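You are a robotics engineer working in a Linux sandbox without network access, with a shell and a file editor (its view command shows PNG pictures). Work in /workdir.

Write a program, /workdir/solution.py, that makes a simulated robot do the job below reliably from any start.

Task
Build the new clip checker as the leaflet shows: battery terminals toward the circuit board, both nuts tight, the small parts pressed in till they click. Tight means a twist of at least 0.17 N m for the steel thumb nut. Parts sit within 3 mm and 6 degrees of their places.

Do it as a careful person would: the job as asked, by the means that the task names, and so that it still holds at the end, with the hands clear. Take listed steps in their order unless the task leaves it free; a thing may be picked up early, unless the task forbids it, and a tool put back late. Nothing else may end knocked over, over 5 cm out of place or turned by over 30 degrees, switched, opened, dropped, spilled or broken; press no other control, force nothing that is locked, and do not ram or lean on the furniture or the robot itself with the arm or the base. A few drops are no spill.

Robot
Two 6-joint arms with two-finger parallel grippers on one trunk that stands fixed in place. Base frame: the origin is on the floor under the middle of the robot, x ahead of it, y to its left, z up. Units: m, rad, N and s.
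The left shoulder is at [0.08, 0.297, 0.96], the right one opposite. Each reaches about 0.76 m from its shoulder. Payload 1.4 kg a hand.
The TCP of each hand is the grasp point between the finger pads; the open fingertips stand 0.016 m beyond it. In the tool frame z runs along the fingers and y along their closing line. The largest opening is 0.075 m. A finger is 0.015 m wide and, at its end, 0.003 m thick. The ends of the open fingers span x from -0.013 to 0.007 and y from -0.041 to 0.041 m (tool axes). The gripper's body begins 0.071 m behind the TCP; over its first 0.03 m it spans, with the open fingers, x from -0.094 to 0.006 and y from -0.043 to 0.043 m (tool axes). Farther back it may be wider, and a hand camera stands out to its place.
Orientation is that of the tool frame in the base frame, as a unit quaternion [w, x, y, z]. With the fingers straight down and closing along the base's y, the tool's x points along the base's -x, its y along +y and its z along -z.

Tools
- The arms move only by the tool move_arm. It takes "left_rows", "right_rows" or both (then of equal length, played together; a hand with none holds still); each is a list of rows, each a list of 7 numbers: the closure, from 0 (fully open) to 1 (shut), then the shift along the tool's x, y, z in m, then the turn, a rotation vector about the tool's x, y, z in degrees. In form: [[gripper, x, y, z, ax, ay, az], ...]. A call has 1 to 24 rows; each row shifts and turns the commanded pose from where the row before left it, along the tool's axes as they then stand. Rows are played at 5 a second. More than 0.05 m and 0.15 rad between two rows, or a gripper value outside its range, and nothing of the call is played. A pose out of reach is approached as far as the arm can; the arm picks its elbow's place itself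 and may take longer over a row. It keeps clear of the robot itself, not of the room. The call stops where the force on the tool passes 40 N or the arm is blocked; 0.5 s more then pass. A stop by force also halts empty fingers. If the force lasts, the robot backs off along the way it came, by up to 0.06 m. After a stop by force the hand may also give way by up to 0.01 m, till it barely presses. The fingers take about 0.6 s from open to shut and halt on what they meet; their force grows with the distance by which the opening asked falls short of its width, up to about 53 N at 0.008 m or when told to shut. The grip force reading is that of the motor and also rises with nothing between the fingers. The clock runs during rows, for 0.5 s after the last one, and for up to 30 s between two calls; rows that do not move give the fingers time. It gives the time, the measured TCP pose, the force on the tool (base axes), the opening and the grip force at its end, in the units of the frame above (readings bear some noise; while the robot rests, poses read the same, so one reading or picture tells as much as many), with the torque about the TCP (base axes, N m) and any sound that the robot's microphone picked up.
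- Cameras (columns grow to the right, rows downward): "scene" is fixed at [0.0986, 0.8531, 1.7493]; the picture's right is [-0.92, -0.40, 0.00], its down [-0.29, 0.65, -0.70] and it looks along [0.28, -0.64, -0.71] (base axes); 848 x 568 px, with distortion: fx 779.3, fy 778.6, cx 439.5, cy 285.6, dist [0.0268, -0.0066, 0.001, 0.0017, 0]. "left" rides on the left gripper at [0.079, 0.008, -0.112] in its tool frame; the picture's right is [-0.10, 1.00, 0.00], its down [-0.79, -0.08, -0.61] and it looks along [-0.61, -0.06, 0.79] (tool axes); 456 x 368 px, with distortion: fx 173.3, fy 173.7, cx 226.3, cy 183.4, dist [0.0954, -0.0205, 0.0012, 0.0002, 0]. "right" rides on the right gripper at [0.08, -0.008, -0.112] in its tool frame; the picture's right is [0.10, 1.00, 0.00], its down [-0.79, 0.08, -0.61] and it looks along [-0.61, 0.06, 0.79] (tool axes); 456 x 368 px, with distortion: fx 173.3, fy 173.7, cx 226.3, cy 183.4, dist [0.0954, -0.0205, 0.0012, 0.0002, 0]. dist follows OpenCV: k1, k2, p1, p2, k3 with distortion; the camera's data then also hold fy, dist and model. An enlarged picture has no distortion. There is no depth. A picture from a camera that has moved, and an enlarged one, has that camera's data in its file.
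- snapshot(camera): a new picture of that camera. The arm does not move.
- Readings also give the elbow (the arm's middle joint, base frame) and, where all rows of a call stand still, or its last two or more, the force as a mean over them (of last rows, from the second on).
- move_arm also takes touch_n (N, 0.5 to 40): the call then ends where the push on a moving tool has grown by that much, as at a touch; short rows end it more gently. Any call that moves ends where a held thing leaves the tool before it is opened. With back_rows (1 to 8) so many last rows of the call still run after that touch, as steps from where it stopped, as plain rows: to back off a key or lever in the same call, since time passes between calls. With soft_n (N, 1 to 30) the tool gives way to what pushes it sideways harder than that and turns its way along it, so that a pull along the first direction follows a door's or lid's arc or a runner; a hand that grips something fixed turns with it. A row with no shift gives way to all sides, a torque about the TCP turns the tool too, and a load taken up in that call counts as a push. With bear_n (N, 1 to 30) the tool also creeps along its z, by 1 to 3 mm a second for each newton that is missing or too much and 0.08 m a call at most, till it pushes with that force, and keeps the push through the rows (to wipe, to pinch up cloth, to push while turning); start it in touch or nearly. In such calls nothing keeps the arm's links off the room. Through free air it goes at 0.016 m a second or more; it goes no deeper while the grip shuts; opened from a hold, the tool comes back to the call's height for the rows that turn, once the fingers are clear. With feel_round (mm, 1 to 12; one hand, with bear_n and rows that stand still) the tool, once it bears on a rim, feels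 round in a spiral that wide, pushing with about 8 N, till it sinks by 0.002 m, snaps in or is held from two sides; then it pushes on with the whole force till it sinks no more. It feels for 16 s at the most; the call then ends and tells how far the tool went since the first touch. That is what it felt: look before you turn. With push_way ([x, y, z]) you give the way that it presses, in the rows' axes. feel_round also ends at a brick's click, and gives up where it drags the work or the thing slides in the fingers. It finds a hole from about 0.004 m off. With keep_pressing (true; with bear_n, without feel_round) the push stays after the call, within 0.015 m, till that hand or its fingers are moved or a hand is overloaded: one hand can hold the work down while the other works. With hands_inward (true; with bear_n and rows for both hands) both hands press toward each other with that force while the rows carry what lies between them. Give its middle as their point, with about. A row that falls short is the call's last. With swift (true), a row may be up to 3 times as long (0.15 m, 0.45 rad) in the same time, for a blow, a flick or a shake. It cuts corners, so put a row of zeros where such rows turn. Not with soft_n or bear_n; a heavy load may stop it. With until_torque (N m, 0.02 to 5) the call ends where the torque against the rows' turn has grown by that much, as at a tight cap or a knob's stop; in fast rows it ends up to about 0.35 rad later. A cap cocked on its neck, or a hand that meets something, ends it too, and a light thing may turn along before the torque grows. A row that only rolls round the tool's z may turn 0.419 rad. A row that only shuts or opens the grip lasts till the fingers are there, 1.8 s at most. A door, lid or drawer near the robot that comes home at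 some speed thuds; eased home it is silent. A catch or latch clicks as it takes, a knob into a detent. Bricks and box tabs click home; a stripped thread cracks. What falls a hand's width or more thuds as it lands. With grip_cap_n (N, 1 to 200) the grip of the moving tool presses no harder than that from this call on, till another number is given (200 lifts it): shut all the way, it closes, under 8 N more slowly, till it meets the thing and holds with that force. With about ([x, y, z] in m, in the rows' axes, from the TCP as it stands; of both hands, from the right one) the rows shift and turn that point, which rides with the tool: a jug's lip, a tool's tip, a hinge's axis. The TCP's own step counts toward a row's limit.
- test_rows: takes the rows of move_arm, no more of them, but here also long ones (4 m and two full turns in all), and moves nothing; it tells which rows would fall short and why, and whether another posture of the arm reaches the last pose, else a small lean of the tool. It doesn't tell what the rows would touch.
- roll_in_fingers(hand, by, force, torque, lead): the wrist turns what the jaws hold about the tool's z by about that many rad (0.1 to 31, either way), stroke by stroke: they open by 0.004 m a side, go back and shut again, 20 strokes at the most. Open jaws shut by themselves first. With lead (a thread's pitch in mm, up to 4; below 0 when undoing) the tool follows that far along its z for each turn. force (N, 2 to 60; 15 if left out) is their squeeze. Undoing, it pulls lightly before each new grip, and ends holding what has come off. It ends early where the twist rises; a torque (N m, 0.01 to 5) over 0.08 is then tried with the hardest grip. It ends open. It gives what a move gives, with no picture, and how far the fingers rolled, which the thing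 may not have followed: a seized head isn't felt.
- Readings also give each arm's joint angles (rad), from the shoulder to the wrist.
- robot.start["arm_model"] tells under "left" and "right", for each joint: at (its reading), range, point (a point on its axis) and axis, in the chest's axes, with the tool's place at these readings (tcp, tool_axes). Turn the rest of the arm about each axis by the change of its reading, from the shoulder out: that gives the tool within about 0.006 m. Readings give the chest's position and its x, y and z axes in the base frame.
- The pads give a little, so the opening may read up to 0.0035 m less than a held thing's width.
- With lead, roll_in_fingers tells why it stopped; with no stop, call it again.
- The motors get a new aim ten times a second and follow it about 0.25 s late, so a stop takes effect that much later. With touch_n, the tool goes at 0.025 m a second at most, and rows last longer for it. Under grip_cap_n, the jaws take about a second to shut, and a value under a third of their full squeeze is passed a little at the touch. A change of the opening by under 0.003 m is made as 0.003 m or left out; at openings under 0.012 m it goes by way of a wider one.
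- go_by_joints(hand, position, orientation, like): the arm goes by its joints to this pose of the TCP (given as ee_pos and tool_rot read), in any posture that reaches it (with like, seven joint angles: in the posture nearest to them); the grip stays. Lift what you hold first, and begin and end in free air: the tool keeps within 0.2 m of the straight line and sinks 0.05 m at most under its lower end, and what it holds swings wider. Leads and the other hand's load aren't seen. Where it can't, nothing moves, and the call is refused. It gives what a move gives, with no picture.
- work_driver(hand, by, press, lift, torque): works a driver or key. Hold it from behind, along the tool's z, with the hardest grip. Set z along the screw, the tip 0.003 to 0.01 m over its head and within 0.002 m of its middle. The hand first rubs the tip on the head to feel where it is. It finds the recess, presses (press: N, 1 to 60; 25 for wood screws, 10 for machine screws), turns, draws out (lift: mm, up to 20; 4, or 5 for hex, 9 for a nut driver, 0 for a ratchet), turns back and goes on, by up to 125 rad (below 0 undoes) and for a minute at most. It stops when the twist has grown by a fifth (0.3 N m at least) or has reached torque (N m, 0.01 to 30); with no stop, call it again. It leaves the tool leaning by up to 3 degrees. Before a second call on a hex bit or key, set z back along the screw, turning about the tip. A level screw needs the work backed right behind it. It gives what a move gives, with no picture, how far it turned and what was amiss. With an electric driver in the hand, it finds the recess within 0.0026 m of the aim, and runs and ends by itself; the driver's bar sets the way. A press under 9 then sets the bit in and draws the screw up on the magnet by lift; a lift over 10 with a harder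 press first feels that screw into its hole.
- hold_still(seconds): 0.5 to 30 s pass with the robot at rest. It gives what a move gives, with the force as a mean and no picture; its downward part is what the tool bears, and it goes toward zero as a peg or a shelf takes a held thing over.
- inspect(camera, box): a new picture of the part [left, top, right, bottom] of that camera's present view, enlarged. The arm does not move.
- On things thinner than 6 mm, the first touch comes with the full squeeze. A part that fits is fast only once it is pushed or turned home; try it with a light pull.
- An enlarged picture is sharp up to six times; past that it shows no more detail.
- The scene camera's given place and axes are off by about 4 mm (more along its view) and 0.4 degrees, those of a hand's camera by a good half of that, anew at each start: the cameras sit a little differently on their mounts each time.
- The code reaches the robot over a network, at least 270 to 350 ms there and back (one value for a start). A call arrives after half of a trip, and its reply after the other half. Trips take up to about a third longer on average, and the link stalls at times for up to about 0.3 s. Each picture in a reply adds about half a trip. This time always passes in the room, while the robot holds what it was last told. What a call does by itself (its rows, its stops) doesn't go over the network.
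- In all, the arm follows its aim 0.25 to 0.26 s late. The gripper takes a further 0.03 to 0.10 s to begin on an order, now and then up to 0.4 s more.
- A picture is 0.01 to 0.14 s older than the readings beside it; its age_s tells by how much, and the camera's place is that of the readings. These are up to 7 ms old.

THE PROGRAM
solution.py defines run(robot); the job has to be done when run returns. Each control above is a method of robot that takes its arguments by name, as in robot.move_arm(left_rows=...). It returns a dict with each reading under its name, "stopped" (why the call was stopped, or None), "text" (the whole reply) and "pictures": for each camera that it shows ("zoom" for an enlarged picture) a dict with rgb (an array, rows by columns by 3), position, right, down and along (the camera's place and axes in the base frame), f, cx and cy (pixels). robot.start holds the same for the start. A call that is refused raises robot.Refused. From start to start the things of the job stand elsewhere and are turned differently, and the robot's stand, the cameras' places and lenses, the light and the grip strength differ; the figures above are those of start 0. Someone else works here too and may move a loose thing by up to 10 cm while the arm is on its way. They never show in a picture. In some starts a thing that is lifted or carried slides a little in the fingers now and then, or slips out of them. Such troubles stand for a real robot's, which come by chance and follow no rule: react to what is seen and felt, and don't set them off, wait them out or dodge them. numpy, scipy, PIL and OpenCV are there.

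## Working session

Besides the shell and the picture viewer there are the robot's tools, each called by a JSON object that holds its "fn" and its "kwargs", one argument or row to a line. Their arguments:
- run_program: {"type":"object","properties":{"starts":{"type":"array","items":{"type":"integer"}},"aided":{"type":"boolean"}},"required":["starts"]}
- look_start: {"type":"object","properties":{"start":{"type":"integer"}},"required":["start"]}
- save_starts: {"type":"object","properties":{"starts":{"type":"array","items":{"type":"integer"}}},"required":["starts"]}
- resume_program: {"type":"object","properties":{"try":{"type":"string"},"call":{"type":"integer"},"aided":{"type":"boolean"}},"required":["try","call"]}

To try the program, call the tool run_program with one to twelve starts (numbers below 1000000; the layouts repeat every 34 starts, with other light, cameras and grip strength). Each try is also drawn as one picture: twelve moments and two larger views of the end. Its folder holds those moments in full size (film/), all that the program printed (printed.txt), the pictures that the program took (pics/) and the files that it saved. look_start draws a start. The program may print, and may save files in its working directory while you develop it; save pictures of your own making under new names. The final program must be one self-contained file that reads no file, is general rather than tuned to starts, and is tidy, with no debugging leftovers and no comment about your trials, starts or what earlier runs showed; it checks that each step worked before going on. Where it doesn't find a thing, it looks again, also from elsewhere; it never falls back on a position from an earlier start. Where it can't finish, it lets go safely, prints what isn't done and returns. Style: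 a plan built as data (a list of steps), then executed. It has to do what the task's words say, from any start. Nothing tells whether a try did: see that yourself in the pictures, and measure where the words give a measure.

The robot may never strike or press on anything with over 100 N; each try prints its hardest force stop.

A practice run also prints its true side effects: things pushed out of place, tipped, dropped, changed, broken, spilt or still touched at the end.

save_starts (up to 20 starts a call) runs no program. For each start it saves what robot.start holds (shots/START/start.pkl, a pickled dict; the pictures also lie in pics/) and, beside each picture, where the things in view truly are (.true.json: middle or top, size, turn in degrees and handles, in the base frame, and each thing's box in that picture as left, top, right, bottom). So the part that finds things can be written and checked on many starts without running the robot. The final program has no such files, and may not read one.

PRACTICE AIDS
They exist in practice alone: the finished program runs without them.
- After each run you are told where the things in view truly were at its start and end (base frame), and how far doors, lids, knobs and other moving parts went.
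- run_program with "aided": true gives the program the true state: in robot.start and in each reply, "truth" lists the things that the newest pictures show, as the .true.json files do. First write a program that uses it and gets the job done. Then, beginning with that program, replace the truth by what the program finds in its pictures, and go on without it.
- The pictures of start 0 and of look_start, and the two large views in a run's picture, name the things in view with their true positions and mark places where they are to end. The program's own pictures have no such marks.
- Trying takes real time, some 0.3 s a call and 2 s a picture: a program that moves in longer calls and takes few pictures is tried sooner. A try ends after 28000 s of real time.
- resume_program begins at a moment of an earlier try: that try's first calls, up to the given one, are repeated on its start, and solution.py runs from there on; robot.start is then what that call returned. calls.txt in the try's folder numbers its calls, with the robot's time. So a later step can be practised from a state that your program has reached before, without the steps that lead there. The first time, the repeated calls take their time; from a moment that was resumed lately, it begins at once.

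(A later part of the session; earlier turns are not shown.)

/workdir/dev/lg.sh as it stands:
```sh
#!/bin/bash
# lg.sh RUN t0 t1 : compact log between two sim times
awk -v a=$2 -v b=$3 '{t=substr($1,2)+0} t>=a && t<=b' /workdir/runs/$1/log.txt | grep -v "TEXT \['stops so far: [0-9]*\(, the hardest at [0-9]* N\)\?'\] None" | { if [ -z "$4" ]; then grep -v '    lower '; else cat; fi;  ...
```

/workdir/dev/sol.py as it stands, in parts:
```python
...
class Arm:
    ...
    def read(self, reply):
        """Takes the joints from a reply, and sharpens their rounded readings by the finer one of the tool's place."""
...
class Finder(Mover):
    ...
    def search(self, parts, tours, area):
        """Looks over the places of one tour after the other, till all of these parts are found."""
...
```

{"fn": "run_program", "kwargs": {
  "starts": [14,15,36,37,39,43]
}}

```text
start 14: the program ran to its end; ended at 4308 s after 2139 calls; force stops 0; side effects: none; picture: runs/038_start14/film.png
truly, at the start (base frame, m): ballast block middle [0.577, -0.133, 0.758], turned -86.0 degrees; block battery middle [0.325, -0.014, 0.758], turned -33.0 degrees; circuit board middle [0.547, -0.058, 0.759], turned -90.0 degrees; checker panel middle [0.522, 0.263, 0.757], turned 0.0 degrees; plug-in relay middle [0.413, 0.08, 0.759], turned 137.0 degrees; buzzer middle [0.361, 0.049, 0.758], turned -170.0 degrees; test nest middle [0.4, -0.059, 0.761], turned 171.0 degrees; rocker unit middle [0.414, 0.039, 0.759], turned -32.0 degrees; test key top middle [0.397, -0.146, 0.758], turned 172.0 degrees; orange lamp lens middle [0.329, -0.154, 0.757], turned 22.0 degrees; green lamp lens middle [0.473, -0.047, 0.757], turned 71.0 degrees; red lamp lens middle [0.366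, 0.106, 0.757], turned -134.0 degrees; steel thumb nut middle [0.359, 0.15, 0.757], turned 27.0 degrees; steel thumb nut middle [0.595, 0.058, 0.757], turned 83.0 degrees; folded blue t-shirt middle [0.447, -0.299, 0.77], turned -89.0 degrees; folded green t-shirt middle [0.453, -0.294, 0.75], turned -91.0 degrees
truly, at the end (base frame, m): ballast block middle [0.533, 0.115, 0.762], turned -90.0 degrees; block battery middle [0.481, 0.115, 0.762], turned -90.0 degrees; circuit board middle [0.508, 0.05, 0.769], turned -90.0 degrees; checker panel middle [0.509, 0.08, 0.795], turned -90.0 degrees; plug-in relay middle [0.529, 0.036, 0.771], turned -91.0 degrees; buzzer middle [0.494, 0.036, 0.77], turned 44.0 degrees; test nest middle [0.527, 0.105, 0.804], turned -90.0 degrees; rocker unit middle [0.472, 0.115, 0.801], turned -90.0 degrees; test key top middle [0.466, 0.061, 0.801], turned -130.0 degrees; orange lamp lens middle [0.548, 0.058, 0.801], turned 91.0 degrees; green lamp lens middle [0.52, 0.058, 0.801], turned 109.0 degrees; red lamp lens middle [0.492, 0.058, 0.801], turned 31.0 degrees; steel thumb nut middle [0.52, 0.01, 0.799], turned -22.0 degrees; steel thumb nut middle [0.52, 0.15, 0.799], turned -20.0 degrees; folded blue t-shirt middle [0.447, -0.299, 0.77], turned -89.0 degrees; folded green t-shirt middle [0.453, -0.294, 0.75], turned -91.0 degrees
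truly, parts that move: sample box lid flap turns from 90 (shut) to 0 (open) degrees: 0 at the start, 0 to 0 on the way, 0 at the end
orange lens: the orange lens does not show where it was put

start 15: the program ran to its end; ended at 2932 s after 1452 calls; force stops 0; side effects: none; picture: runs/038_start15/film.png
truly, at the start (base frame, m): ballast block middle [0.242, -0.22, 0.752], turned -100.0 degrees; block battery middle [0.258, -0.129, 0.758], turned -23.0 degrees; circuit board middle [0.529, -0.169, 0.759], turned 100.0 degrees; checker panel middle [0.469, 0.181, 0.757], turned 30.0 degrees; plug-in relay middle [0.337, -0.116, 0.759], turned -50.0 degrees; buzzer middle [0.386, -0.261, 0.758], turned -134.0 degrees; test nest middle [0.364, 0.03, 0.761], turned 42.0 degrees; rocker unit middle [0.312, -0.183, 0.759], turned 68.0 degrees; test key top middle [0.45, -0.166, 0.758], turned 139.0 degrees; orange lamp lens middle [0.536, -0.298, 0.747], turned 174.0 degrees; green lamp lens middle [0.586, -0.054, 0.749], turned -20.0 degrees; red lamp lens middle [0.385, -0.185, 0.757], turned -26.0 degrees; steel thumb nut middle [0.249, 0.055, 0.75], turned -32.0 degrees; steel thumb nut middle [0.299, 0.206, 0.757], turned -86.0 degrees; assembly board middle [0.412, -0.02, 0.751], turned -90.0 degrees; checker case middle [0.457, -0.02, 0.777], turned -90.0 degrees
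truly, at the end (base frame, m): ballast block middle [0.483, 0.013, 0.762], turned -90.0 degrees; block battery middle [0.431, 0.014, 0.762], turned -90.0 degrees; circuit board middle [0.457, -0.051, 0.769], turned -90.0 degrees; checker panel middle [0.458, -0.021, 0.795], turned -91.0 degrees; plug-in relay middle [0.478, -0.065, 0.771], turned 91.0 degrees; buzzer middle [0.443, -0.065, 0.77], turned -79.0 degrees; test nest middle [0.476, 0.004, 0.804], turned -90.0 degrees; rocker unit middle [0.421, 0.014, 0.801], turned 90.0 degrees; test key top middle [0.415, -0.04, 0.801], turned 17.0 degrees; orange lamp lens middle [0.498, -0.044, 0.801], turned 116.0 degrees; green lamp lens middle [0.47, -0.043, 0.801], turned -93.0 degrees; red lamp lens middle [0.442, -0.043, 0.801], turned -167.0 degrees; steel thumb nut middle [0.47, 0.049, 0.799], turned 45.0 degrees; steel thumb nut middle [0.47, -0.091, 0.799], turned 85.0 degrees; assembly board middle [0.412, -0.02, 0.751], turned -90.0 degrees; checker case middle [0.458, -0.021, 0.777], turned -90.0 degrees
truly, parts that move: sample box lid flap turns from 90 (shut) to 0 (open) degrees: 0 at the start, 0 to 0 on the way, 0 at the end; sample box lid turns from 90 (shut) to 0 (open) degrees: 0 at the start, 0 to 0 on the way, 0 at the end

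start 36: the program ran to its end; ended at 3167 s after 1544 calls; force stops 0; side effects: none; picture: runs/038_start36/film.png
truly, at the start (base frame, m): ballast block middle [0.335, 0.029, 0.758], turned 23.0 degrees; block battery middle [0.575, -0.159, 0.754], turned 69.0 degrees; circuit board middle [0.583, 0.117, 0.756], turned -96.0 degrees; checker panel middle [0.512, 0.267, 0.757], turned -23.0 degrees; plug-in relay middle [0.429, -0.118, 0.759], turned 95.0 degrees; buzzer middle [0.333, -0.053, 0.758], turned 50.0 degrees; test nest middle [0.3, 0.342, 0.758], turned 157.0 degrees; rocker unit middle [0.277, 0.024, 0.759], turned 150.0 degrees; test key top middle [0.369, 0.147, 0.758], turned -137.0 degrees; orange lamp lens middle [0.224, -0.062, 0.747], turned 55.0 degrees; green lamp lens middle [0.23, 0.187, 0.747], turned 11.0 degrees; red lamp lens middle [0.279, -0.124, 0.757], turned -94.0 degrees; steel thumb nut middle [0.27, 0.254, 0.757], turned -73.0 degrees; steel thumb nut middle [0.268, 0.078, 0.757], turned 31.0 degrees; assembly board middle [0.412, 0.08, 0.751], turned -90.0 degrees; checker case middle [0.457, 0.08, 0.777], turned -90.0 degrees
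truly, at the end (base frame, m): ballast block middle [0.482, 0.114, 0.762], turned 90.0 degrees; block battery middle [0.43, 0.112, 0.762], turned -90.0 degrees; circuit board middle [0.457, 0.048, 0.769], turned -90.0 degrees; checker panel middle [0.457, 0.079, 0.795], turned -90.0 degrees; plug-in relay middle [0.478, 0.034, 0.771], turned 90.0 degrees; buzzer middle [0.443, 0.034, 0.77], turned -126.0 degrees; test nest middle [0.475, 0.105, 0.804], turned 90.0 degrees; rocker unit middle [0.42, 0.114, 0.801], turned 90.0 degrees; test key top middle [0.414, 0.06, 0.801], turned -87.0 degrees; orange lamp lens middle [0.497, 0.058, 0.801], turned 1.0 degrees; green lamp lens middle [0.469, 0.057, 0.801], turned -168.0 degrees; red lamp lens middle [0.441, 0.057, 0.801], turned -176.0 degrees; steel thumb nut middle [0.469, 0.01, 0.799], turned 141.0 degrees; steel thumb nut middle [0.469, 0.15, 0.799], turned -132.0 degrees; assembly board middle [0.412, 0.08, 0.751], turned -90.0 degrees; checker case middle [0.457, 0.08, 0.777], turned -90.0 degrees
truly, parts that move: sample box right lid wing turns from 90 (shut) to 0 (open) degrees: 0 at the start, 0 to 0 on the way, 0 at the end; sample box lid flap turns from 90 (shut) to 0 (open) degrees: 0 at the start, 0 to 0 on the way, 0 at the end
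panel: the panel is not where it was
orange lens: the orange lens has moved

start 37: the program ran to its end; ended at 3098 s after 1541 calls; force stops 0; side effects: none; picture: runs/038_start37/film.png
truly, at the start (base frame, m): ballast block middle [0.584, -0.191, 0.748], turned 53.0 degrees; block battery middle [0.47, -0.045, 0.758], turned -98.0 degrees; circuit board middle [0.258, 0.04, 0.759], turned -75.0 degrees; checker panel middle [0.472, 0.263, 0.757], turned 0.0 degrees; plug-in relay middle [0.242, -0.16, 0.749], turned -114.0 degrees; buzzer middle [0.551, 0.171, 0.758], turned 106.0 degrees; test nest middle [0.312, -0.089, 0.761], turned 41.0 degrees; rocker unit middle [0.356, 0.046, 0.759], turned -65.0 degrees; test key top middle [0.425, -0.068, 0.758], turned 110.0 degrees; orange lamp lens middle [0.289, -0.162, 0.757], turned -86.0 degrees; green lamp lens middle [0.584, -0.071, 0.747], turned -29.0 degrees; red lamp lens middle [0.368, 0.143, 0.757], turned 85.0 degrees; steel thumb nut middle [0.245, 0.293, 0.747], turned -64.0 degrees; steel thumb nut middle [0.358, 0.241, 0.757], turned 16.0 degrees; folded blue t-shirt middle [0.397, -0.299, 0.77], turned -89.0 degrees; folded green t-shirt middle [0.403, -0.294, 0.75], turned -91.0 degrees
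truly, at the end (base frame, m): ballast block middle [0.483, 0.113, 0.762], turned 90.0 degrees; block battery middle [0.431, 0.114, 0.762], turned -90.0 degrees; circuit board middle [0.458, 0.048, 0.769], turned -90.0 degrees; checker panel middle [0.457, 0.079, 0.795], turned -90.0 degrees; plug-in relay middle [0.479, 0.034, 0.771], turned -90.0 degrees; buzzer middle [0.444, 0.034, 0.77], turned 82.0 degrees; test nest middle [0.475, 0.104, 0.804], turned 90.0 degrees; rocker unit middle [0.421, 0.114, 0.801], turned -90.0 degrees; test key top middle [0.414, 0.06, 0.801], turned -109.0 degrees; orange lamp lens middle [0.497, 0.057, 0.801], turned -151.0 degrees; green lamp lens middle [0.469, 0.057, 0.801], turned -155.0 degrees; red lamp lens middle [0.441, 0.057, 0.801], turned -165.0 degrees; steel thumb nut middle [0.47, 0.009, 0.799], turned 138.0 degrees; steel thumb nut middle [0.47, 0.149, 0.799], turned -172.0 degrees; folded blue t-shirt middle [0.397, -0.299, 0.77], turned -89.0 degrees; folded green t-shirt middle [0.403, -0.294, 0.75], turned -91.0 degrees
truly, parts that move: sample box lid flap turns from 90 (shut) to 0 (open) degrees: 0 at the start, 0 to 0 on the way, 0 at the end
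panel: the left arm was stopped: stopped in row 8 (left hand): the held thing left the tool; the commanded pose is now the measured one

start 39: the program ran to its end; ended at 5908 s after 2747 calls; force stops 0; side effects: none; picture: runs/038_start39/film.png
truly, at the start (base frame, m): ballast block middle [0.562, -0.166, 0.758], turned 145.0 degrees; block battery middle [0.465, -0.181, 0.758], turned 137.0 degrees; circuit board middle [0.679, -0.107, 0.757], turned -96.0 degrees; checker panel middle [0.572, 0.213, 0.757], turned 0.0 degrees; plug-in relay middle [0.341, -0.24, 0.749], turned 156.0 degrees; buzzer middle [0.486, -0.079, 0.758], turned -138.0 degrees; test nest middle [0.412, -0.052, 0.761], turned 100.0 degrees; rocker unit middle [0.439, 0.262, 0.759], turned -66.0 degrees; test key top middle [0.427, 0.179, 0.758], turned -40.0 degrees; orange lamp lens middle [0.644, 0.02, 0.757], turned 82.0 degrees; green lamp lens middle [0.453, -0.128, 0.757], turned 81.0 degrees; red lamp lens middle [0.453, 0.0, 0.757], turned 74.0 degrees; steel thumb nut middle [0.363, 0.043, 0.757], turned 40.0 degrees; steel thumb nut middle [0.384, -0.158, 0.757], turned 17.0 degrees; assembly board middle [0.512, 0.03, 0.751], turned -90.0 degrees; checker case middle [0.557, 0.03, 0.777], turned -90.0 degrees
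truly, at the end (base frame, m): ballast block middle [0.582, 0.065, 0.762], turned -90.0 degrees; block battery middle [0.53, 0.065, 0.762], turned -90.0 degrees; checker panel middle [0.558, 0.03, 0.795], turned -90.0 degrees; plug-in relay middle [0.578, -0.014, 0.771], turned 91.0 degrees; buzzer middle [0.543, -0.014, 0.77], turned 169.0 degrees; test nest middle [0.576, 0.055, 0.804], turned 90.0 degrees; rocker unit middle [0.521, 0.065, 0.801], turned 91.0 degrees; test key top middle [0.515, 0.011, 0.801], turned -64.0 degrees; orange lamp lens middle [0.598, 0.008, 0.801], turned 101.0 degrees; green lamp lens middle [0.57, 0.008, 0.801], turned -71.0 degrees; red lamp lens middle [0.542, 0.008, 0.801], turned -80.0 degrees; steel thumb nut middle [0.569, 0.101, 0.799], turned 21.0 degrees; steel thumb nut middle [0.569, -0.039, 0.799], turned 72.0 degrees; assembly board middle [0.513, 0.03, 0.751], turned -90.0 degrees; checker case middle [0.557, 0.031, 0.777], turned -90.0 degrees; folded blue t-shirt middle [0.497, -0.349, 0.77], turned -89.0 degrees
truly, parts that move: sample box lid flap turns from 90 (shut) to 0 (open) degrees: 0 at the start, 0 to 0 on the way, 0 at the end
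orange lens: there is no way to bring the orange lens to its place
orange lens: there is no way to bring the orange lens to its place
orange lens: there is no way to bring the orange lens to its place
orange lens: there is no way to bring the orange lens to its place
orange lens: there is no way to bring the orange lens to its place
orange lens: there is no way to bring the orange lens to its place
orange lens: there is no way to bring the orange lens to its place
orange lens: there is no way to bring the orange lens to its place

start 43: the program ran to its end; ended at 3302 s after 1657 calls; force stops 0; side effects: none; picture: runs/038_start43/film.png
truly, at the start (base frame, m): ballast block middle [0.405, -0.092, 0.758], turned 124.0 degrees; block battery middle [0.517, 0.007, 0.758], turned -46.0 degrees; circuit board middle [0.634, -0.007, 0.756], turned 99.0 degrees; checker panel middle [0.566, 0.33, 0.757], turned -148.0 degrees; plug-in relay middle [0.401, 0.131, 0.759], turned 43.0 degrees; buzzer middle [0.611, 0.175, 0.758], turned 75.0 degrees; test nest middle [0.32, 0.107, 0.761], turned 26.0 degrees; rocker unit middle [0.284, -0.102, 0.749], turned -3.0 degrees; test key top middle [0.421, 0.376, 0.758], turned -31.0 degrees; orange lamp lens middle [0.61, 0.127, 0.757], turned -32.0 degrees; green lamp lens middle [0.556, -0.053, 0.757], turned 123.0 degrees; red lamp lens middle [0.393, 0.029, 0.757], turned 13.0 degrees; steel thumb nut middle [0.322, 0.349, 0.757], turned -155.0 degrees; steel thumb nut middle [0.407, 0.202, 0.757], turned -66.0 degrees; folded blue t-shirt middle [0.447, -0.249, 0.77], turned -89.0 degrees; folded green t-shirt middle [0.453, -0.244, 0.75], turned -91.0 degrees
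truly, at the end (base frame, m): ballast block middle [0.533, 0.164, 0.762], turned 90.0 degrees; block battery middle [0.481, 0.164, 0.762], turned -90.0 degrees; circuit board middle [0.508, 0.099, 0.769], turned -90.0 degrees; checker panel middle [0.509, 0.129, 0.795], turned -90.0 degrees; plug-in relay middle [0.529, 0.084, 0.771], turned 91.0 degrees; buzzer middle [0.494, 0.085, 0.77], turned 123.0 degrees; test nest middle [0.527, 0.154, 0.804], turned 90.0 degrees; rocker unit middle [0.472, 0.164, 0.801], turned -90.0 degrees; test key top middle [0.466, 0.11, 0.801], turned -35.0 degrees; orange lamp lens middle [0.549, 0.107, 0.801], turned 40.0 degrees; green lamp lens middle [0.521, 0.107, 0.801], turned -73.0 degrees; red lamp lens middle [0.493, 0.107, 0.801], turned -53.0 degrees; steel thumb nut middle [0.52, 0.059, 0.799], turned 165.0 degrees; steel thumb nut middle [0.52, 0.199, 0.799], turned 129.0 degrees; folded blue t-shirt middle [0.447, -0.249, 0.77], turned -89.0 degrees; folded green t-shirt middle [0.453, -0.244, 0.75], turned -91.0 degrees
truly, parts that move: sample box right lid wing turns from 90 (shut) to 0 (open) degrees: 0 at the start, 0 to 0 on the way, 0 at the end; sample box lid flap turns from 90 (shut) to 0 (open) degrees: 0 at the start, 0 to 0 on the way, 0 at the end
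```

```bash
cd /workdir
grep -n "STEP 13" runs/038_start39/log.txt | cut -c1-100; grep "TROUBLE\|SHOVE\|ROUTE orange\|fit.* orange lens pics\|missing" runs/038_start39/log.txt | grep -v "held\|sight" | sed -e 's/  */ /g' | cut -c1-190
```

```text
1647:[3332s c1563] STEP 13 orange lens cpu 287.7912 real 6631.3418
[348s c121] fit8 orange lens pics [56, 57] share 0.59 len 91 at [645.1 21.3 757.7] tilt 87.3 lead orange lens ways [35.24 23.79] rivals {}
[492s c168] missing []
[492s c168] missing []
[2541s c1135] missing []
[3332s c1563] SHOVE orange lens left cost 35.5719 lean 47.0 way [ 18.76 113.46 0. ]
[3446s c1619] fit230 orange lens pics [273, 274] share 0.57 len 93 at [647. 27.7 756.8] tilt 89.0 lead orange lens ways [34.56 23.76] rivals {}
[3446s c1619] missing []
[3446s c1619] SHOVE orange lens left cost 31.0691 lean 46.9656 way [ 19.07 113.41 0. ]
[3553s c1666] fit232 orange lens pics [277, 278] share 0.61 len 89 at [645.6 27.2 758.4] tilt 91.0 lead orange lens ways [36.3 27.19] rivals {}
[3553s c1666] missing []
[3553s c1666] TROUBLE there is no way to bring the orange lens to its place
[3678s c1719] fit233 orange lens pics [299, 300] share 0.58 len 92 at [646.3 26.6 758.9] tilt 89.8 lead orange lens ways [34.79 25.47] rivals {}
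[3678s c1719] missing []
[3678s c1719] SHOVE orange lens left cost 32.3169 lean 30.2409 way [ 14.65 114.06 0. ]
[3804s c1773] fit235 orange lens pics [307, 308] share 0.60 len 90 at [646.8 27.9 760.4] tilt 90.3 lead orange lens ways [35.56 24.23] rivals {}
[3804s c1773] missing []
[3804s c1773] TROUBLE there is no way to bring the orange lens to its place
[3912s c1822] fit236 orange lens pics [329, 330] share 0.55 len 90 at [647.6 28.9 760.1] tilt 82.4 lead orange lens ways [31.49 22.17] rivals {}
[3912s c1822] missing []
[3912s c1822] SHOVE orange lens left cost 35.5373 lean 35.5313 way [ 23.38 148.17 0. ]
[4029s c1873] fit238 orange lens pics [333, 334] share 0.63 len 95 at [646.4 25.2 762.1] tilt 91.9 lead orange lens ways [37.77 27.72] rivals {}
[4029s c1873] missing []
[4029s c1873] TROUBLE there is no way to bring the orange lens to its place
[4137s c1922] fit239 orange lens pics [355, 356] share 0.57 len 91 at [647.4 28.7 759.6] tilt 89.8 lead orange lens ways [32.84 21.97] rivals {}
[4137s c1922] missing []
[4137s c1922] SHOVE orange lens left cost 33.5388 lean 44.8942 way [ 19.88 119.62 0. ]
[4238s c1972] fit241 orange lens pics [359, 360] share 0.61 len 92 at [646.8 28.7 758.5] tilt 91.7 lead orange lens ways [37.85 24.44] rivals {}
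[4238s c1972] missing []
[4238s c1972] SHOVE orange lens left cost 37.2872 lean 30.7316 way [ 21.78 148.41 0. ]
[4364s c2029] fit243 orange lens pics [367, 368] share 0.60 len 93 at [646.3 27.9 758.5] tilt 91.0 lead orange lens ways [36.89 26.99] rivals {}
[4364s c2029] missing []
[4364s c2029] TROUBLE there is no way to bring the orange lens to its place
[4488s c2081] fit244 orange lens pics [389, 390] share 0.54 len 90 at [647. 27.6 759.3] tilt 82.0 lead orange lens ways [30.77 24.35] rivals {}
[4488s c2081] missing []
[4488s c2081] SHOVE orange lens left cost 27.6686 lean 38.8877 way [ 17.25 120.03 0. ]
[4626s c2146] fit246 orange lens pics [397, 398] share 0.59 len 88 at [647.6 26.8 759.8] tilt 89.9 lead orange lens ways [34.64 22.99] rivals {}
[4626s c2146] missing []
[4626s c2146] SHOVE orange lens left cost 36.1301 lean 49.1866 way [ 13.6 114.19 0. ]
[4739s c2197] fit248 orange lens pics [401, 402] share 0.59 len 94 at [646.9 28.5 760.1] tilt 92.0 lead orange lens ways [35.35 20.77] rivals {}
[4739s c2197] missing []
[4739s c2197] SHOVE orange lens left cost 35.8704 lean 50.7265 way [ 17.66 119.97 0. ]
[4844s c2248] fit250 orange lens pics [405, 406] share 0.59 len 92 at [648.9 57.7 756.6] tilt 90.7 lead orange lens ways [35.61 24.52] rivals {}
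[4844s c2248] missing []
[4844s c2248] TROUBLE there is no way to bring the orange lens to its place
[4966s c2300] fit251 orange lens pics [427, 428] share 0.58 len 93 at [649.3 59.1 755.4] tilt 90.9 lead orange lens ways [35.78 22.94] rivals {}
[4966s c2300] missing []
[4966s c2300] TROUBLE there is no way to bring the orange lens to its place
[5090s c2352] fit252 orange lens pics [449, 450] share 0.61 len 93 at [648.6 57.8 756.2] tilt 91.3 lead orange lens ways [37.96 24.68] rivals {}
[5090s c2352] missing []
[5090s c2352] SHOVE orange lens left cost 23.0479 lean 39.6685 way [ 6.11 86.05 0. ]
[5162s c2382] fit254 orange lens pics [453, 454] share 0.58 len 90 at [649.4 63.4 758.2] tilt 89.1 lead orange lens ways [33.53 24.41] rivals {}
[5162s c2382] missing []
[5162s c2382] TROUBLE there is no way to bring the orange lens to its place
[5287s c2435] fit255 orange lens pics [475, 476] share 0.60 len 93 at [649.3 63.5 756.4] tilt 91.4 lead orange lens ways [37.52 22.97] rivals {}
[5287s c2435] missing []
[5287s c2435] TROUBLE there is no way to bring the orange lens to its place
[5409s c2487] fit256 orange lens pics [497, 498] share 0.59 len 93 at [649.2 62.9 756. ] tilt 90.8 lead orange lens ways [36.04 24.81] rivals {}
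[5409s c2487] missing []
[5409s c2487] SHOVE orange lens left cost 24.0386 lean 40.7607 way [ 6.82 100.64 0. ]
[5496s c2531] fit258 orange lens pics [501, 502] share 0.61 len 91 at [642.7 106.6 757.5] tilt 91.8 lead orange lens ways [37.55 21.85] rivals {}
[5496s c2531] missing []
[5496s c2531] ROUTE orange lens left cost 38.7855 [10.82 3.08 inf 0. ] direct False lean 31.476 opening 0.02 tip [-1.48 0. -5.22]
[5558s c2563] ROUTE orange lens right cost 18.2984 [1.17 2.33 inf 0. ] direct False lean 40.0 opening 0.03 tip [ 1.41 0. -1.48]
[5624s c2592] ROUTE orange lens left cost 7.0085 [0.9 1.87 4.24 0. ] direct True lean 35.0 opening 0.03 tip [ 3.85 0. -0.12]
[5764s c2676] fit279 measure orange lens pics [521, 522] share 0.48 len 62 at [598.1 8.7 801. ] tilt 1.4 off [ 0.19 0.31 -0.72 1.18 -0.69 -0. ]
[5833s c2710] fit283 measure orange lens pics [524, 525] share 0.48 len 61 at [597.7 8.4 801.1] tilt 3.2 off [ 0.31 -0.39 0.16 0.44 -2.03 -0.04]
```

```bash
cd /workdir; t=$(grep "STEP 13" runs/038_start14/log.txt | sed -e 's/^\[\([0-9]*\)s.*/\1/'); W=170 dev/lg.sh 038_start14 $t 4400 | grep -v " case \[" | cut -c1-160
```

```text
[3403s] STEP 13 orange lens cpu 325.0217 real 6655.1577
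[3403s] ROUTE orange lens left cost 16.2716 [1.79 3.09 inf 0. ] direct False lean 49.9996 o3 tip [ 0.12 0. -3.01]
[3418s] fit248 sight orange lens [297] share 0.57 len 89 at [ 333. -150.5 758. ] tilt 92.4 moved [ 0.78 -0.86 1.35 -2.2 -0.9 -0.08]
[3426s] at grip: miss [0.34 0.23 0.77 0.1 0.07 0.2 ] F [-0.5 2.2 1.6]
[3429s] shut: opening 12.7 of 14.0 moved [ 0.5 -0.6 1.47 -0.06 -0.02 0. ] grip force 42.4
[3432s] fit249 held orange lens [298] share 0.38 len 77 at [ 334.4 -152.8 792.9] tilt 91.6 moved [ 0.67 -0.23 0.39 -0.01 0.64 -0.01] o127
[3432s] give False [400. -80. 758.7] tilt 0.0 lean 39.3645 o3 q [ 1.17 1.04 1.4 0.54 2.23 -1.75]
[3443s] fit250 held orange lens [299] share 0.44 len 79 at [401.4 -80. 797.2] tilt 1.6 moved [ 0.2 0.06 0.16 0. -0.94 -0. ] o127
[3461s] fit251 sight orange lens [300] share 0.53 len 87 at [401.3 -80.4 762.3] tilt 0.7 moved [ 0.56 -0.04 3.58 -0.45 0.58 0.16]
[3461s] ROUTE orange lens left cost 4.2286 [0.3 1.87 2.06 0. ] direct True lean 20.0 o3 tip [ 4.1 0. -1.17]
[3471s] fit252 sight orange lens [301] share 0.64 len 80 at [401. -78.3 762.5] tilt 2.6 moved [-0.21 1.93 3.75 -2.51 0.59 -0.47]
[3484s] at grip: miss [ 0.03 0.54 -1.42 0.05 0.05 0.09] F [ 7.1 -8.3 -0.9]
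[3486s] shut: opening 12.7 of 14.0 moved [-1.67 1.36 -3.32 0.25 0.32 0.19] grip force 42.6
[3489s] fit253 held orange lens [302] share 0.61 len 60 at [398.5 -80.2 793.2] tilt 2.1 moved [-3.4 -0.01 -2.19 -0.02 0.15 0.01] o127
[3489s] give False [400. -80. 758.7] tilt 0.0 lean 20.1485 o3 q [0.9 0.98 1.2 0.69 1.82 0.87]
[3500s] fit254 held orange lens [303] share 0.55 len 57 at [400.6 -78.9 797.4] tilt 0.5 moved [ 0.11 0.02 -0.01 0.02 0.16 -0.01] o127
[3516s] fit255 sight orange lens [304] share 0.67 len 79 at [399.6 -80.4 762.5] tilt 1.7 moved [-0.89 1.61 3.76 -0.35 -1.71 -0.9 ]
[3516s] ROUTE orange lens left cost 4.8938 [0.59 1.87 2.44 0. ] direct True lean 28.0 o3 tip [ 4. 0. -0.61]
[3522s] fit256 sight orange lens [305] share 0.74 len 86 at [401.8 -80.4 760.9] tilt 3.6 moved [ 0.58 0.85 2.23 3.05 -1.99 2.38]
[3532s] at grip: miss [-0.36 0.56 -0.4 -0.02 0.12 0.03] F [ 0.9 -0.6 1.5]
[3534s] shut: opening 12.7 of 14.0 moved [-0.08 1.75 -1.49 0.12 0.38 0.05] grip force 41.6
[3537s] fit257 held orange lens [306] share 0.59 len 64 at [399. -79.7 793. ] tilt 3.8 moved [-1.22 -0.01 -0.96 -0.07 0.08 0.04] o127
[3537s] give True [552.91 64.32 802.01] tilt 3.0 lean 25.0851 o3 q [0.51 0.98 1.04 0.76 1.85 0.72]
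[3546s] fit258 held orange lens [307] share 0.55 len 63 at [551.9 63.1 839.4] tilt 3.1 moved [ 0.15 0.03 -0.18 -0.03 -0.04 0.02] o127
[3550s] fit260 held orange lens [309] share 0.52 len 64 at [554.7 66.7 812.5] tilt 3.7 moved [ 0.14 0.02 -0.14 -0.03 0.59 0.02] o127
[3570s] lowered 2.4655 miss [0.71 0.7 2.47]
[3589s] fit264 measure orange lens [311, 312] share 0.26 len 73 at [552.3 63.9 802.7] tilt 3.4 off [ 0.29 -0.17 0.99 0.8 3.3 0. ]
[3589s] fit265 stray orange lens [311, 312] share 0.32 len 87 at [539.6 62.6 808.1] tilt 45.8 rough 0.1703 [538.62 59.23 811.21] colour True
[3589s] TROUBLE the orange lens does not show where it was put
[3605s] fit268 stray orange lens [313, 314] share 0.44 len 76 at [552.1 63.3 797.4] tilt 55.3 rough 0.1623 [552.94 61.93 797.7 ] colour True
[3642s] fit275 stray orange lens [319, 320] share 0.53 len 95 at [545. 45.8 799.6] tilt 89.4 rough 0.4994 [545.39 46.37 802.61] colour True
[3642s] ROUTE orange lens right cost 27.8381 [3.15 2.5 inf 0. ] direct False lean 45.0032 o26 tip [3. 1. 0.]
[3682s] at grip: miss [-0.2 -0.08 -0.27 0.09 -0.02 0.08] F [-2.2 -0.2 0.2]
[3684s] shut: opening 17.3 of 18.0 moved [-0.53 1.42 -0.32 0.15 -0.15 0.22] grip force 40.6
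[3687s] fit277 held orange lens [322] share 0.45 len 83 at [543.2 43.6 831.3] tilt 89.5 moved [ 1.7 -0.01 0.99 -0.03 0.05 0.17] o173
[3687s] give False [376. -8. 756.7] tilt 90.0 lean 0.0617 o34 q [0.61 0.8 1.58 0.84 1.54 1.84]
[3698s] fit278 held orange lens [323] share 0.46 len 75 at [374.6 -9.8 790. ] tilt 89.9 moved [-0.03 0.07 0.16 -0.01 0.17 0.1 ] o17
[3716s] fit279 sight orange lens [324] share 0.67 len 86 at [373.1 -6.4 757.9] tilt 88.6 moved [-0.94 2.85 1.24 -1. 1.15 -1.3 ]
[3721s] lead orange lens 0.73 [374.69 -8.39 756.01]
[3733s] fit280 orange lens [326, 327] share 0.62 len 92 at [374.4 -8. 757.7] tilt 88.1 lead orange lens ways [38.21 16.16] rivals {}
[3733s] missing []
[3733s] ROUTE orange lens left cost 16.1837 [1.17 2.33 inf 0. ] direct False lean 39.9995 o3 tip [ 1.41 0. -1.48]
[3760s] fit281 sight orange lens [328] share 0.64 len 85 at [374.6 -9.4 760.7] tilt 88.0 moved [-0.79 -1.95 4.04 -1.15 1.72 -0.04]
[3767s] at grip: miss [ 0.08 0.12 1.7 -0.13 -0.1 -0.03] F [-0.4 2.6 2. ]
[3770s] shut: opening 12.7 of 14.0 moved [ 0.52 -0.73 1.26 -0.23 -0.15 -0.11] grip force 41.5
[3773s] fit282 held orange lens [329] share 0.46 len 60 at [374.9 -8.8 794.3] tilt 88.2 moved [ 0.45 0.1 0.2 0.01 0.12 -0.01] o127
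[3773s] give False [400. -80. 758.7] tilt 0.0 lean 50.1249 o3 q [1.06 0.82 1.71 0.04 2.28 0.86]
[3784s] fit283 held orange lens [330] share 0.56 len 63 at [398.8 -80.4 797.1] tilt 0.1 moved [-0.08 0.01 0.04 -0. -0.08 -0. ] o127
[3799s] fit284 sight orange lens [331] share 0.63 len 89 at [401.7 -82.9 760.4] tilt 0.8 moved [ 0.81 -0.07 1.67 0.24 0.73 -2.91]
[3799s] ROUTE orange lens left cost 4.8938 [0.59 1.87 2.44 0. ] direct True lean 28.0 o3 tip [ 4. 0. -0.61]
[3804s] fit285 sight orange lens [332] share 0.71 len 79 at [400.1 -82.3 761.9] tilt 1.2 moved [-2.84 0.65 3.17 -0.28 -1.12 1.2 ]
[3815s] at grip: miss [-0.13 -0. -1. 0.11 0.09 -0.12] F [-0.3 1.3 0.9]
[3817s] shut: opening 13.0 of 14.0 moved [ 0.18 -0.4 -1.35 -0.14 -0.1 -0.12] grip force 40.8
[3820s] fit286 held orange lens [333] share 0.47 len 69 at [402.2 -81.2 791.9] tilt 1.0 moved [-0.57 -0.15 -0.47 0.02 -0.01 -0. ] o13
[3820s] give True [552.46 64.2 801.7 ] tilt 0.0 lean 27.9939 o3 q [0.52 0.94 1.12 0.68 1.89 0.72]
[3826s] fit287 held orange lens [334] share 0.48 len 66 at [552.2 63.9 841.5] tilt 0.3 moved [ 0.1 0.15 -0.18 0.01 0.4 -0. ] o13
[3831s] fit289 held orange lens [336] share 0.46 len 71 at [552.5 64.7 811.7] tilt 0.7 moved [ 0.01 -0.27 -0.13 -0.02 0.71 0.02] o13
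[3852s] lowered 0.1736 miss [ 1.16 -0.09 0.17]
[3871s] fit293 measure orange lens [338, 339] share 0.55 len 66 at [552.5 64. 802. ] tilt 0.2 off [ 0.18 0.05 0.28 0.17 -0.14 0. ]
[3871s] gold False
[3899s] press 8 [-1.6 -0.59 -3.77] [-0.03 0.14 0.06] F [-4.6 2.5 6.3] lag [-0. 0.05 0.02 0.05 -0.01 -0.01]
[3900s] press 12 [-2.32 0.74 -5.54] [ 0.16 0.2 -0.26] F [-6.3 4.1 11.3] lag [-0. 0.09 0.03 0.07 -0.02 0. ]
[3902s] press 16 [-3.64 0.32 -7.42] [ 0.19 0.52 -0.35] F [ 2.2 -2.9 16.2] lag [-0. 0.11 0.05 0.09 -0.03 0. ]
[3903s] press 20 [-4.86 0.51 -9.17] [ 0.4 0.77 -0.29] F [ 0. -1.6 20.1] lag [-0. 0.13 0.06 0.1 -0.03 -0. ]
[3906s] press 24 [ -6.56 1.33 -11.79] [ 0.71 1.15 -0.41] F [-2.9 0.7 22.2] lag [-0. 0.16 0.08 0.11 -0.04 -0. ]
[3908s] press 28 [ -6.02 1.21 -11.74] [ 0.63 1. -0.4 ] F [ 3.2 -2.5 24.4] lag [-0. 0.16 0.08 0.1 -0.04 -0. ]
[3924s] fit297 measure orange lens [341, 342] share 0.55 len 64 at [552.7 64.6 801.9] tilt 0.7 off [-0.57 0.2 -0.03 -0.56 0.7 0. ]
[3924s] gold False
[3945s] press 8 [-0.76 0.99 -2.71] [ 0.21 0.13 -0.05] F [ 2.6 -1.9 6.3] lag [0. 0.05 0.02 0.05 0.02 0. ]
[3946s] press 12 [-1.85 1.43 -4.51] [ 0.23 0.36 -0.17] F [-0.5 0.1 10.9] lag [0. 0.08 0.04 0.06 0.03 0. ]
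[3948s] press 16 [-3.45 0.1 -6.24] [ 0.34 0.43 -0.26] F [ 5.1 -1.5 16. ] lag [-0. 0.11 0.05 0.08 0.04 0. ]
[3949s] press 20 [-3.1 4.11 -8.2 ] [0.63 0.6 0.03] F [-0.3 0.1 18.7] lag [0. 0.13 0.06 0.1 0.05 0. ]
[3951s] press 24 [ -5.9 2.5 -11.27] [ 0.78 1.1 -0.03] F [-1.5 0.9 22.7] lag [-0. 0.16 0.08 0.11 0.05 0. ]
[3954s] press 28 [ -5.38 3.04 -11.63] [0.8 1.1 0.05] F [-3. 1.9 24.7] lag [-0. 0.16 0.09 0.09 0.05 -0. ]
[3956s] TEXT ['stops so far: 3', 'stopped in row 7 (left hand): the arm was blocked (hand on something outside); the commanded pose is now the measured one
[3956s] press 32 [-0.67 -1.33 -1.65] [-0.91 -0.26 -0.12] F [-5.1 1.3 2.1] lag [0. 0. 0. 0. 0. 0.]
[3957s] TEXT ['stops so far: 4', 'stopped in row 6 (left hand): the arm was blocked (hand on something outside); the commanded pose is now the measured one
[3957s] press 36 [-0.71 -0.8 -2.42] [ 0.11 -0.47 -0.34] F [-11.8 4.6 -0.3] lag [0. 0. 0. 0. 0. 0.]
[3977s] fit301 measure orange lens [344, 345] share 0.55 len 63 at [552.6 64.1 801.5] tilt 0.9 off [ 0.49 -0.1 -0.46 0.97 -1.2 -0. ]
[3977s] gold False
[3996s] press 8 [-1. 1.15 -1.76] [ 0.25 0.35 -0.06] F [ 9. -4.3 7.3] lag [0. 0.05 0.03 0.04 0. 0. ]
[3998s] press 12 [-2.58 1.3 -3.73] [ 0.47 0.41 -0.13] F [ 3.1 -2.4 11.5] lag [-0. 0.08 0.04 0.05 -0. 0. ]
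[3999s] press 16 [-4.21 1.37 -5.71] [ 0.62 0.8 -0.07] F [-6.1 3. 14.5] lag [-0. 0.1 0.06 0.06 -0. -0. ]
[4000s] press 20 [-3.99 2.73 -7.4 ] [ 0.58 0.87 -0.05] F [ 4.8 -2.8 19.8] lag [-0. 0.13 0.07 0.08 -0. -0. ]
[4003s] press 24 [-5.73 2.74 -9.36] [ 0.88 1.3 -0.01] F [-3.9 1.5 23. ] lag [-0. 0.15 0.09 0.08 -0. -0. ]
[4005s] press 28 [-5.07 2.93 -9.1 ] [ 0.84 1.02 -0.09] F [-3.5 0.8 24. ] lag [-0. 0.16 0.09 0.07 -0.01 -0. ]
[4007s] TEXT ['stops so far: 5', 'stopped in row 7 (left hand): the arm was blocked (hand on something outside); the commanded pose is now the measured one
[4007s] press 32 [ 0.23 1.66 -0.25] [ 0.45 -0.55 0.04] F [-4.2 1.8 1. ] lag [0. 0. 0. 0. 0. 0.]
[4009s] TEXT ['stops so far: 6', 'stopped in row 6 (left hand): the arm was blocked (hand on something outside); the commanded pose is now the measured one
[4009s] press 36 [-0.21 1.44 -0.97] [ 0.38 -0.46 0. ] F [-9.1 4.5 1.2] lag [0. 0. 0. 0. 0. 0.]
[4026s] fit305 measure orange lens [347, 348] share 0.57 len 64 at [552.7 64.5 802. ] tilt 0.5 off [-0.43 0.05 0.46 -1.07 0.66 -0.01]
[4026s] gold False
[4026s] ROUTE orange lens right cost 15.1912 [1.2 1.87 5.5 0. ] direct False lean 39.57 o3 tip [3.71 0. 0.21]
[4062s] at grip: miss [ 0.58 0.18 -0.52 0.02 -0.03 0.04] F [-9.1 -7.5 0.9]
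[4065s] shut: opening 12.7 of 14.0 moved [ 1. -0.46 -0.11 0.05 -0.08 -0.16] grip force 41.8
[4068s] fit307 held orange lens [350] share 0.48 len 68 at [552.7 62.2 833.1] tilt 0.4 moved [ 0.56 0.1 0.54 0. -0.38 0. ] o127
[4068s] give False [400. -80. 758.7] tilt 0.0 lean 39.6215 o3 q [ 0.66 0.53 2.2 -0.1 1.95 0.56]
[4078s] fit308 held orange lens [351] share 0.51 len 68 at [398.7 -82.3 790.8] tilt 0.3 moved [-0.01 0.08 0.03 -0.05 0.06 0.04] o127
[4096s] fit309 sight orange lens [352] share 0.66 len 88 at [397.5 -79.7 759.8] tilt 1.8 moved [-3.19 0.86 1.13 -0.02 -1.75 -1.01]
[4104s] lead orange lens 0.60 [400.19 -80.95 756.61]
[4120s] fit310 orange lens [354, 355, 356] share 0.58 len 86 at [398. -80. 758.2] tilt 0.8 lead orange lens ways [32.76 28.46] rivals {}
[4120s] missing []
[4120s] ROUTE orange lens left cost 4.9573 [0.08 1.55 3.33 0. ] direct True lean 9.9987 o3 tip [-0.67 0. -2.5 ]
[4138s] fit311 sight orange lens [357] share 0.63 len 86 at [400.4 -81. 760.3] tilt 2.8 moved [ 2.5 -0.99 1.64 -0.43 -2.76 0.06]
[4144s] at grip: miss [0.14 0.32 1.17 0.05 0.09 0.04] F [-0.6 -1. 0. ]
[4147s] shut: opening 12.7 of 14.0 moved [-0.21 0.57 -0.51 0.3 0.13 0.11] grip force 42.3
[4150s] fit312 held orange lens [358] share 0.55 len 71 at [400. -79.1 790.8] tilt 2.3 moved [-0.1 -0.04 -0.05 -0.01 -0.2 0. ] o127
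[4150s] give True [551.99 64.2 802.01] tilt 3.0 lean 10.6269 o22 q [0.34 1.01 1.02 0.97 1.39 1.91]
[4165s] fit313 held orange lens [359] share 0.49 len 71 at [551.4 62.7 837.7] tilt 3.1 moved [-0.06 -0.04 -0.08 -0.08 0.43 -0.01] o127
[4170s] fit315 held orange lens [361] share 0.50 len 69 at [554.2 63.7 812.9] tilt 2.8 moved [-0.01 -0.1 0.02 -0.1 0.2 -0.02] o127
[4182s] lowered -1.3984 miss [ 0.78 0.57 -1.4 ]
[4203s] fit319 measure orange lens [363, 364] share 0.53 len 72 at [552.9 64.3 801.7] tilt 1.7 off [-0.08 0.42 0.03 0.44 -1.68 0. ]
[4203s] gold False
[4235s] press 8 [-2.2 -0.68 -2.55] [ 0.21 0.42 -0.03] F [-0.7 0.8 7.3] lag [-0. 0.05 0.03 0.04 -0.03 -0.01]
[4236s] press 12 [-1.96 1.17 -4.95] [0.32 0.58 0.05] F [ 5.7 -4.6 11.5] lag [-0. 0.07 0.05 0.05 -0.04 -0. ]
[4238s] press 16 [-3.97 0.45 -6.92] [ 0.49 0.92 -0.13] F [-4.4 3.4 15.1] lag [-0. 0.1 0.07 0.06 -0.06 -0. ]
[4239s] press 20 [-5.76 0.8 -9.55] [ 0.72 1.15 -0.31] F [ 2.6 -1.8 20. ] lag [-0. 0.13 0.08 0.08 -0.07 -0. ]
[4241s] press 24 [ -6.33 1.71 -11.43] [ 0.79 1.26 -0.26] F [ 0.6 -0.1 23.8] lag [-0. 0.15 0.09 0.09 -0.08 -0. ]
[4244s] press 28 [ -6.58 2.41 -11.68] [ 1.08 1.26 -0.4 ] F [-4.2 1.3 24.1] lag [-0. 0.16 0.09 0.08 -0.09 0. ]
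[4260s] fit323 measure orange lens [366, 367] share 0.56 len 63 at [552.7 64.6 801.9] tilt 1.0 off [-0.35 -0.19 0.15 -0.11 2.62 0.02]
[4260s] gold False
[4289s] press 8 [ 0.19 -0.96 -3.22] [0.04 0.17 0.04] F [-8.8 4.2 6.8] lag [-0. 0.04 0.04 0.04 0.01 -0. ]
[4290s] press 12 [-0.13 -1.95 -4.63] [-0.07 -0.15 -0.06] F [ 4.3 -1.9 11.4] lag [-0. 0.08 0.04 0.07 0.01 -0. ]
[4292s] TEXT ['heard: snap', 'stops so far: 6'] None
[4292s] press 16 [-0.86 -0.43 -7.33] [ 0.09 0.08 -0.08] F [-6.6 2.7 14.4] lag [-0. 0.1 0.05 0.09 0.01 -0. ]
[4298s] DONE cpu 410.8576 real 8548.8763
```

```bash
cd /workdir; cat > dev/t85.py <<'E'
import re,glob,numpy as np
for run in sorted(glob.glob('/workdir/runs/03[5-8]_start*')):
    try: L=open(run+'/log.txt').read().split('\n')
    except: continue
    step=None; seqs={}; cur=None; held=False; snap=False
    for l in L:
        m=re.search(r'STEP (\d+) ([a-z ]+) cpu',l)
        if m: step=m[2]
        if 'give True' in l: held=True
        if 'measure' in l or 'TROUBLE' in l: held=False
        if 'heard: snap' in l: snap=True
        m=re.search(r'press (\d+) \[([^\]]*)\]',l)
        if m:
            if m[1]=='8': cur=[held,0,None,False]; seqs.setdefault(step,[]).append(cur)
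            cur[1]=int(m[1]); cur[2]=np.array(m[2].split(),float); cur[3]=snap
            snap=False
    print(run[-11:],' | '.join(k[:3]+' '+','.join(('h' if h else 'f')+str(f)+('' if s else 'X') for h,f,x,s in v) for k,v in seqs.items()))
E
python3 dev/t85.py
```

```text
035_start12 buz h20X,f36X,f24 | rel h20 | key h8 | roc h8 | nes h20X,f24 | red h16 | gre h20X,f32 | ora f36X,f12
/035_start2 buz h20X,f32 | rel h20 | key h20X | roc h20 | nes f24 | red h20X,f36,h20X,f12 | gre h20X,h16 | ora h20
/035_start3 buz f20 | rel f20 | key h20X | roc h16 | nes h20 | red f20 | gre h20 | ora h16
/035_start5 buz f36 | rel f24 | key f12 | roc f20 | nes f20 | red f12 | gre f36X,f16 | ora f12X,f20
/035_start7 
/035_start9 buz h20 | rel f20 | key h8 | roc h20 | nes h20 | red h20X,f20 | gre h20X,f16 | ora h20X,f36X,f16
/036_start0 buz f16 | rel h20X,f28X,f20 | key f12 | roc h16 | nes f24 | red h20X,f28X,f20 | gre f28 | ora h20X,f28X,f16
/036_start1 buz h16 | rel h20 | key h8 | roc h20 | nes h20 | red h20 | gre h20 | ora f16
036_start11 buz f20 | rel h20 | key h8 | roc f16 | nes h20 | red f20 | gre h20X,f28X,f12 | ora f16
/036_start6 buz f20 | rel f20 | key f8 | roc f16 | nes h20 | red h20X,f16 | gre f28X,f24 | ora f8X,f8
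/036_start7 buz h20X,f24 | rel h20 | key h20X,f12 | roc h20 | nes h16,f20 | red h16 | gre h20 | ora h16
/036_start8 buz h20 | rel h20 | key f12 | roc h16 | nes h20 | red h20 | gre h20 | ora h20X,f28X,f32
037_start14 buz f20 | rel h20 | key f8 | roc h16 | nes h16 | red h20X,f28X,f16 | gre f16 | ora h20
037_start15 
037_start17 buz f12 | rel f20 | key f8 | roc h20X,f24 | nes f16 | red f12 | gre f16 | ora f12X,f16
037_start18 buz h20X,f16 | rel f20 | key h16 | roc h16 | nes h20 | red h20X,f28X,f36X,f36 | gre h20X,f20 | ora h20X,f12
037_start19 buz f16 | rel f20 | key f12 | roc h16 | nes f24 | red f16 | gre h16 | ora h16
/037_start4 buz h12 | rel f20 | key h8 | roc f20 | nes f20 | red h16 | gre h20 | ora h20
038_start14 buz h20X,f20 | rel h20X,f20 | key h8 | roc h16 | nes h20 | red h20X,h16 | gre f28X,f36X,f36X,f16 | ora f28X,f36X,f36X,f28X,f16
038_start15 buz h16 | rel h20 | key h8 | roc h16 | nes h20X,f20 | red h12 | gre h20 | ora h16
038_start36 buz h20X,f12 | rel h20X,f20 | key h16,f8 | roc h20X,f24 | nes f24 | red h20X,f28X,f36X,f36 | gre h16 | ora h20
038_start37 buz h8 | rel f20 | key h8 | roc h20X,f20 | nes h20X,f20 | red h20X,f16 | gre h16 | ora h20X,f20
038_start39 buz f20 | rel f24 | key f8 | roc f16 | nes f20 | red f28X,f36X,f20 | gre f12X,f28 | ora f12X,f24
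038_start43 buz h20X,f16 | rel h20X,f20 | key h20X,f8 | roc h20,f20 | nes h20X,f24 | red h20X,f16 | gre h20X,f20 | ora f24
```

```bash
cd /workdir; grep -A14 "SHOVE" runs/038_start39/log.txt | grep "SHOVE\|shove" | sed -e 's/  */ /g' | cut -c1-130 | head -75
```

```text
[3332s c1563] SHOVE orange lens left cost 35.5719 lean 47.0 way [ 18.76 113.46 0. ]
[3358s c1573] shove [ 1.06 -0.2 1.04 -0.14 -0.38 0.02] F [11. -3.5 0. ]
[3446s c1619] SHOVE orange lens left cost 31.0691 lean 46.9656 way [ 19.07 113.41 0. ]
[3471s c1629] shove [ 0.35 1.46 -2.27 -0.04 -0.07 0.06] F [ 1.6 -0.3 -0.1]
[3678s c1719] SHOVE orange lens left cost 32.3169 lean 30.2409 way [ 14.65 114.06 0. ]
[3709s c1727] shove [ 0.49 -0.99 1.35 0.04 -0.41 0. ] F [-2.8 0.3 1.1]
[3715s c1731] shove [ 1.59 -1.32 1.95 -0.23 -0.4 -0.03] F [ 0.4 -1.1 -0.2]
[3912s c1822] SHOVE orange lens left cost 35.5373 lean 35.5313 way [ 23.38 148.17 0. ]
[3935s c1829] shove [ 0.89 -0.36 1.39 -0.41 -0.15 0.06] F [-3.6 1.4 0.2]
[3938s c1830] shove [ 0. -0.8 0.39 0.08 -0.18 0.09] F [ 1.4 -0.2 -0.1]
[3941s c1831] shove [ 0.58 0.18 -0.56 0.1 -0.04 -0.14] F [ 0.8 -1.5 -0.4]
[3944s c1832] shove [-0.53 -0.6 -1.78 0.09 -0.03 -0.19] F [ 4.3 -1.4 -0.2]
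[4137s c1922] SHOVE orange lens left cost 33.5388 lean 44.8942 way [ 19.88 119.62 0. ]
[4161s c1931] shove [ 0.96 -0.74 4.65 -0.07 -0.14 -0.09] F [-4.9 2.1 2. ]
[4166s c1933] shove [ 1.15 0.37 0.06 0.05 0.05 -0.01] F [-5.7 1.4 2.4]
[4238s c1972] SHOVE orange lens left cost 37.2872 lean 30.7316 way [ 21.78 148.41 0. ]
[4268s c1981] shove [ 0.01 0.43 0.44 0.09 -0.06 -0.14] F [-4.6 2.6 1.9]
[4271s c1982] shove [ 0.67 -0.71 1.28 -0.09 -0.07 -0.18] F [-4.2 1.2 0.7]
[4488s c2081] SHOVE orange lens left cost 27.6686 lean 38.8877 way [ 17.25 120.03 0. ]
[4516s c2090] shove [ 0.2 -0.87 -1.2 0.18 0.13 0.15] F [-15.5 7. 1.4]
[4519s c2091] shove [ 1.1 -0.02 0.2 -0.12 -0.42 -0.02] F [ 2.7 -1.3 -0.7]
[4626s c2146] SHOVE orange lens left cost 36.1301 lean 49.1866 way [ 13.6 114.19 0. ]
[4663s c2157] shove [ 0.1 -0.93 0.55 -0.08 0.01 -0.15] F [-3.6 0.7 0.3]
[4739s c2197] SHOVE orange lens left cost 35.8704 lean 50.7265 way [ 17.66 119.97 0. ]
[4765s c2206] shove [-0.11 2.51 -2.03 0.03 0.34 0.3 ] F [-15.2 3.9 1. ]
[4768s c2207] shove [-0.89 1.12 0.1 -0.03 -0.02 0.19] F [-0.3 0.9 0.2]
[5090s c2352] SHOVE orange lens left cost 23.0479 lean 39.6685 way [ 6.11 86.05 0. ]
[5114s c2359] shove [-0.11 -0.4 -0.56 -0.12 0.01 -0.03] F [-2.5 0.3 -0.4]
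[5117s c2360] shove [ 0.81 1.06 0.28 -0.04 0.07 0.24] F [-15.1 4.9 1.9]
[5122s c2363] shove [ 0.92 1.01 0.17 -0.09 -0.23 -0.1 ] F [-0.4 0.2 -0.5]
[5409s c2487] SHOVE orange lens left cost 24.0386 lean 40.7607 way [ 6.82 100.64 0. ]
[5431s c2495] shove [ 0.88 0.52 -0.07 -0.05 0.21 0.21] F [-3. 0.3 0.8]
[5437s c2499] shove [ 1.87 -1.85 2.47 -0.3 -0.72 -0.07] F [ 8.4 -3. 0.2]
```

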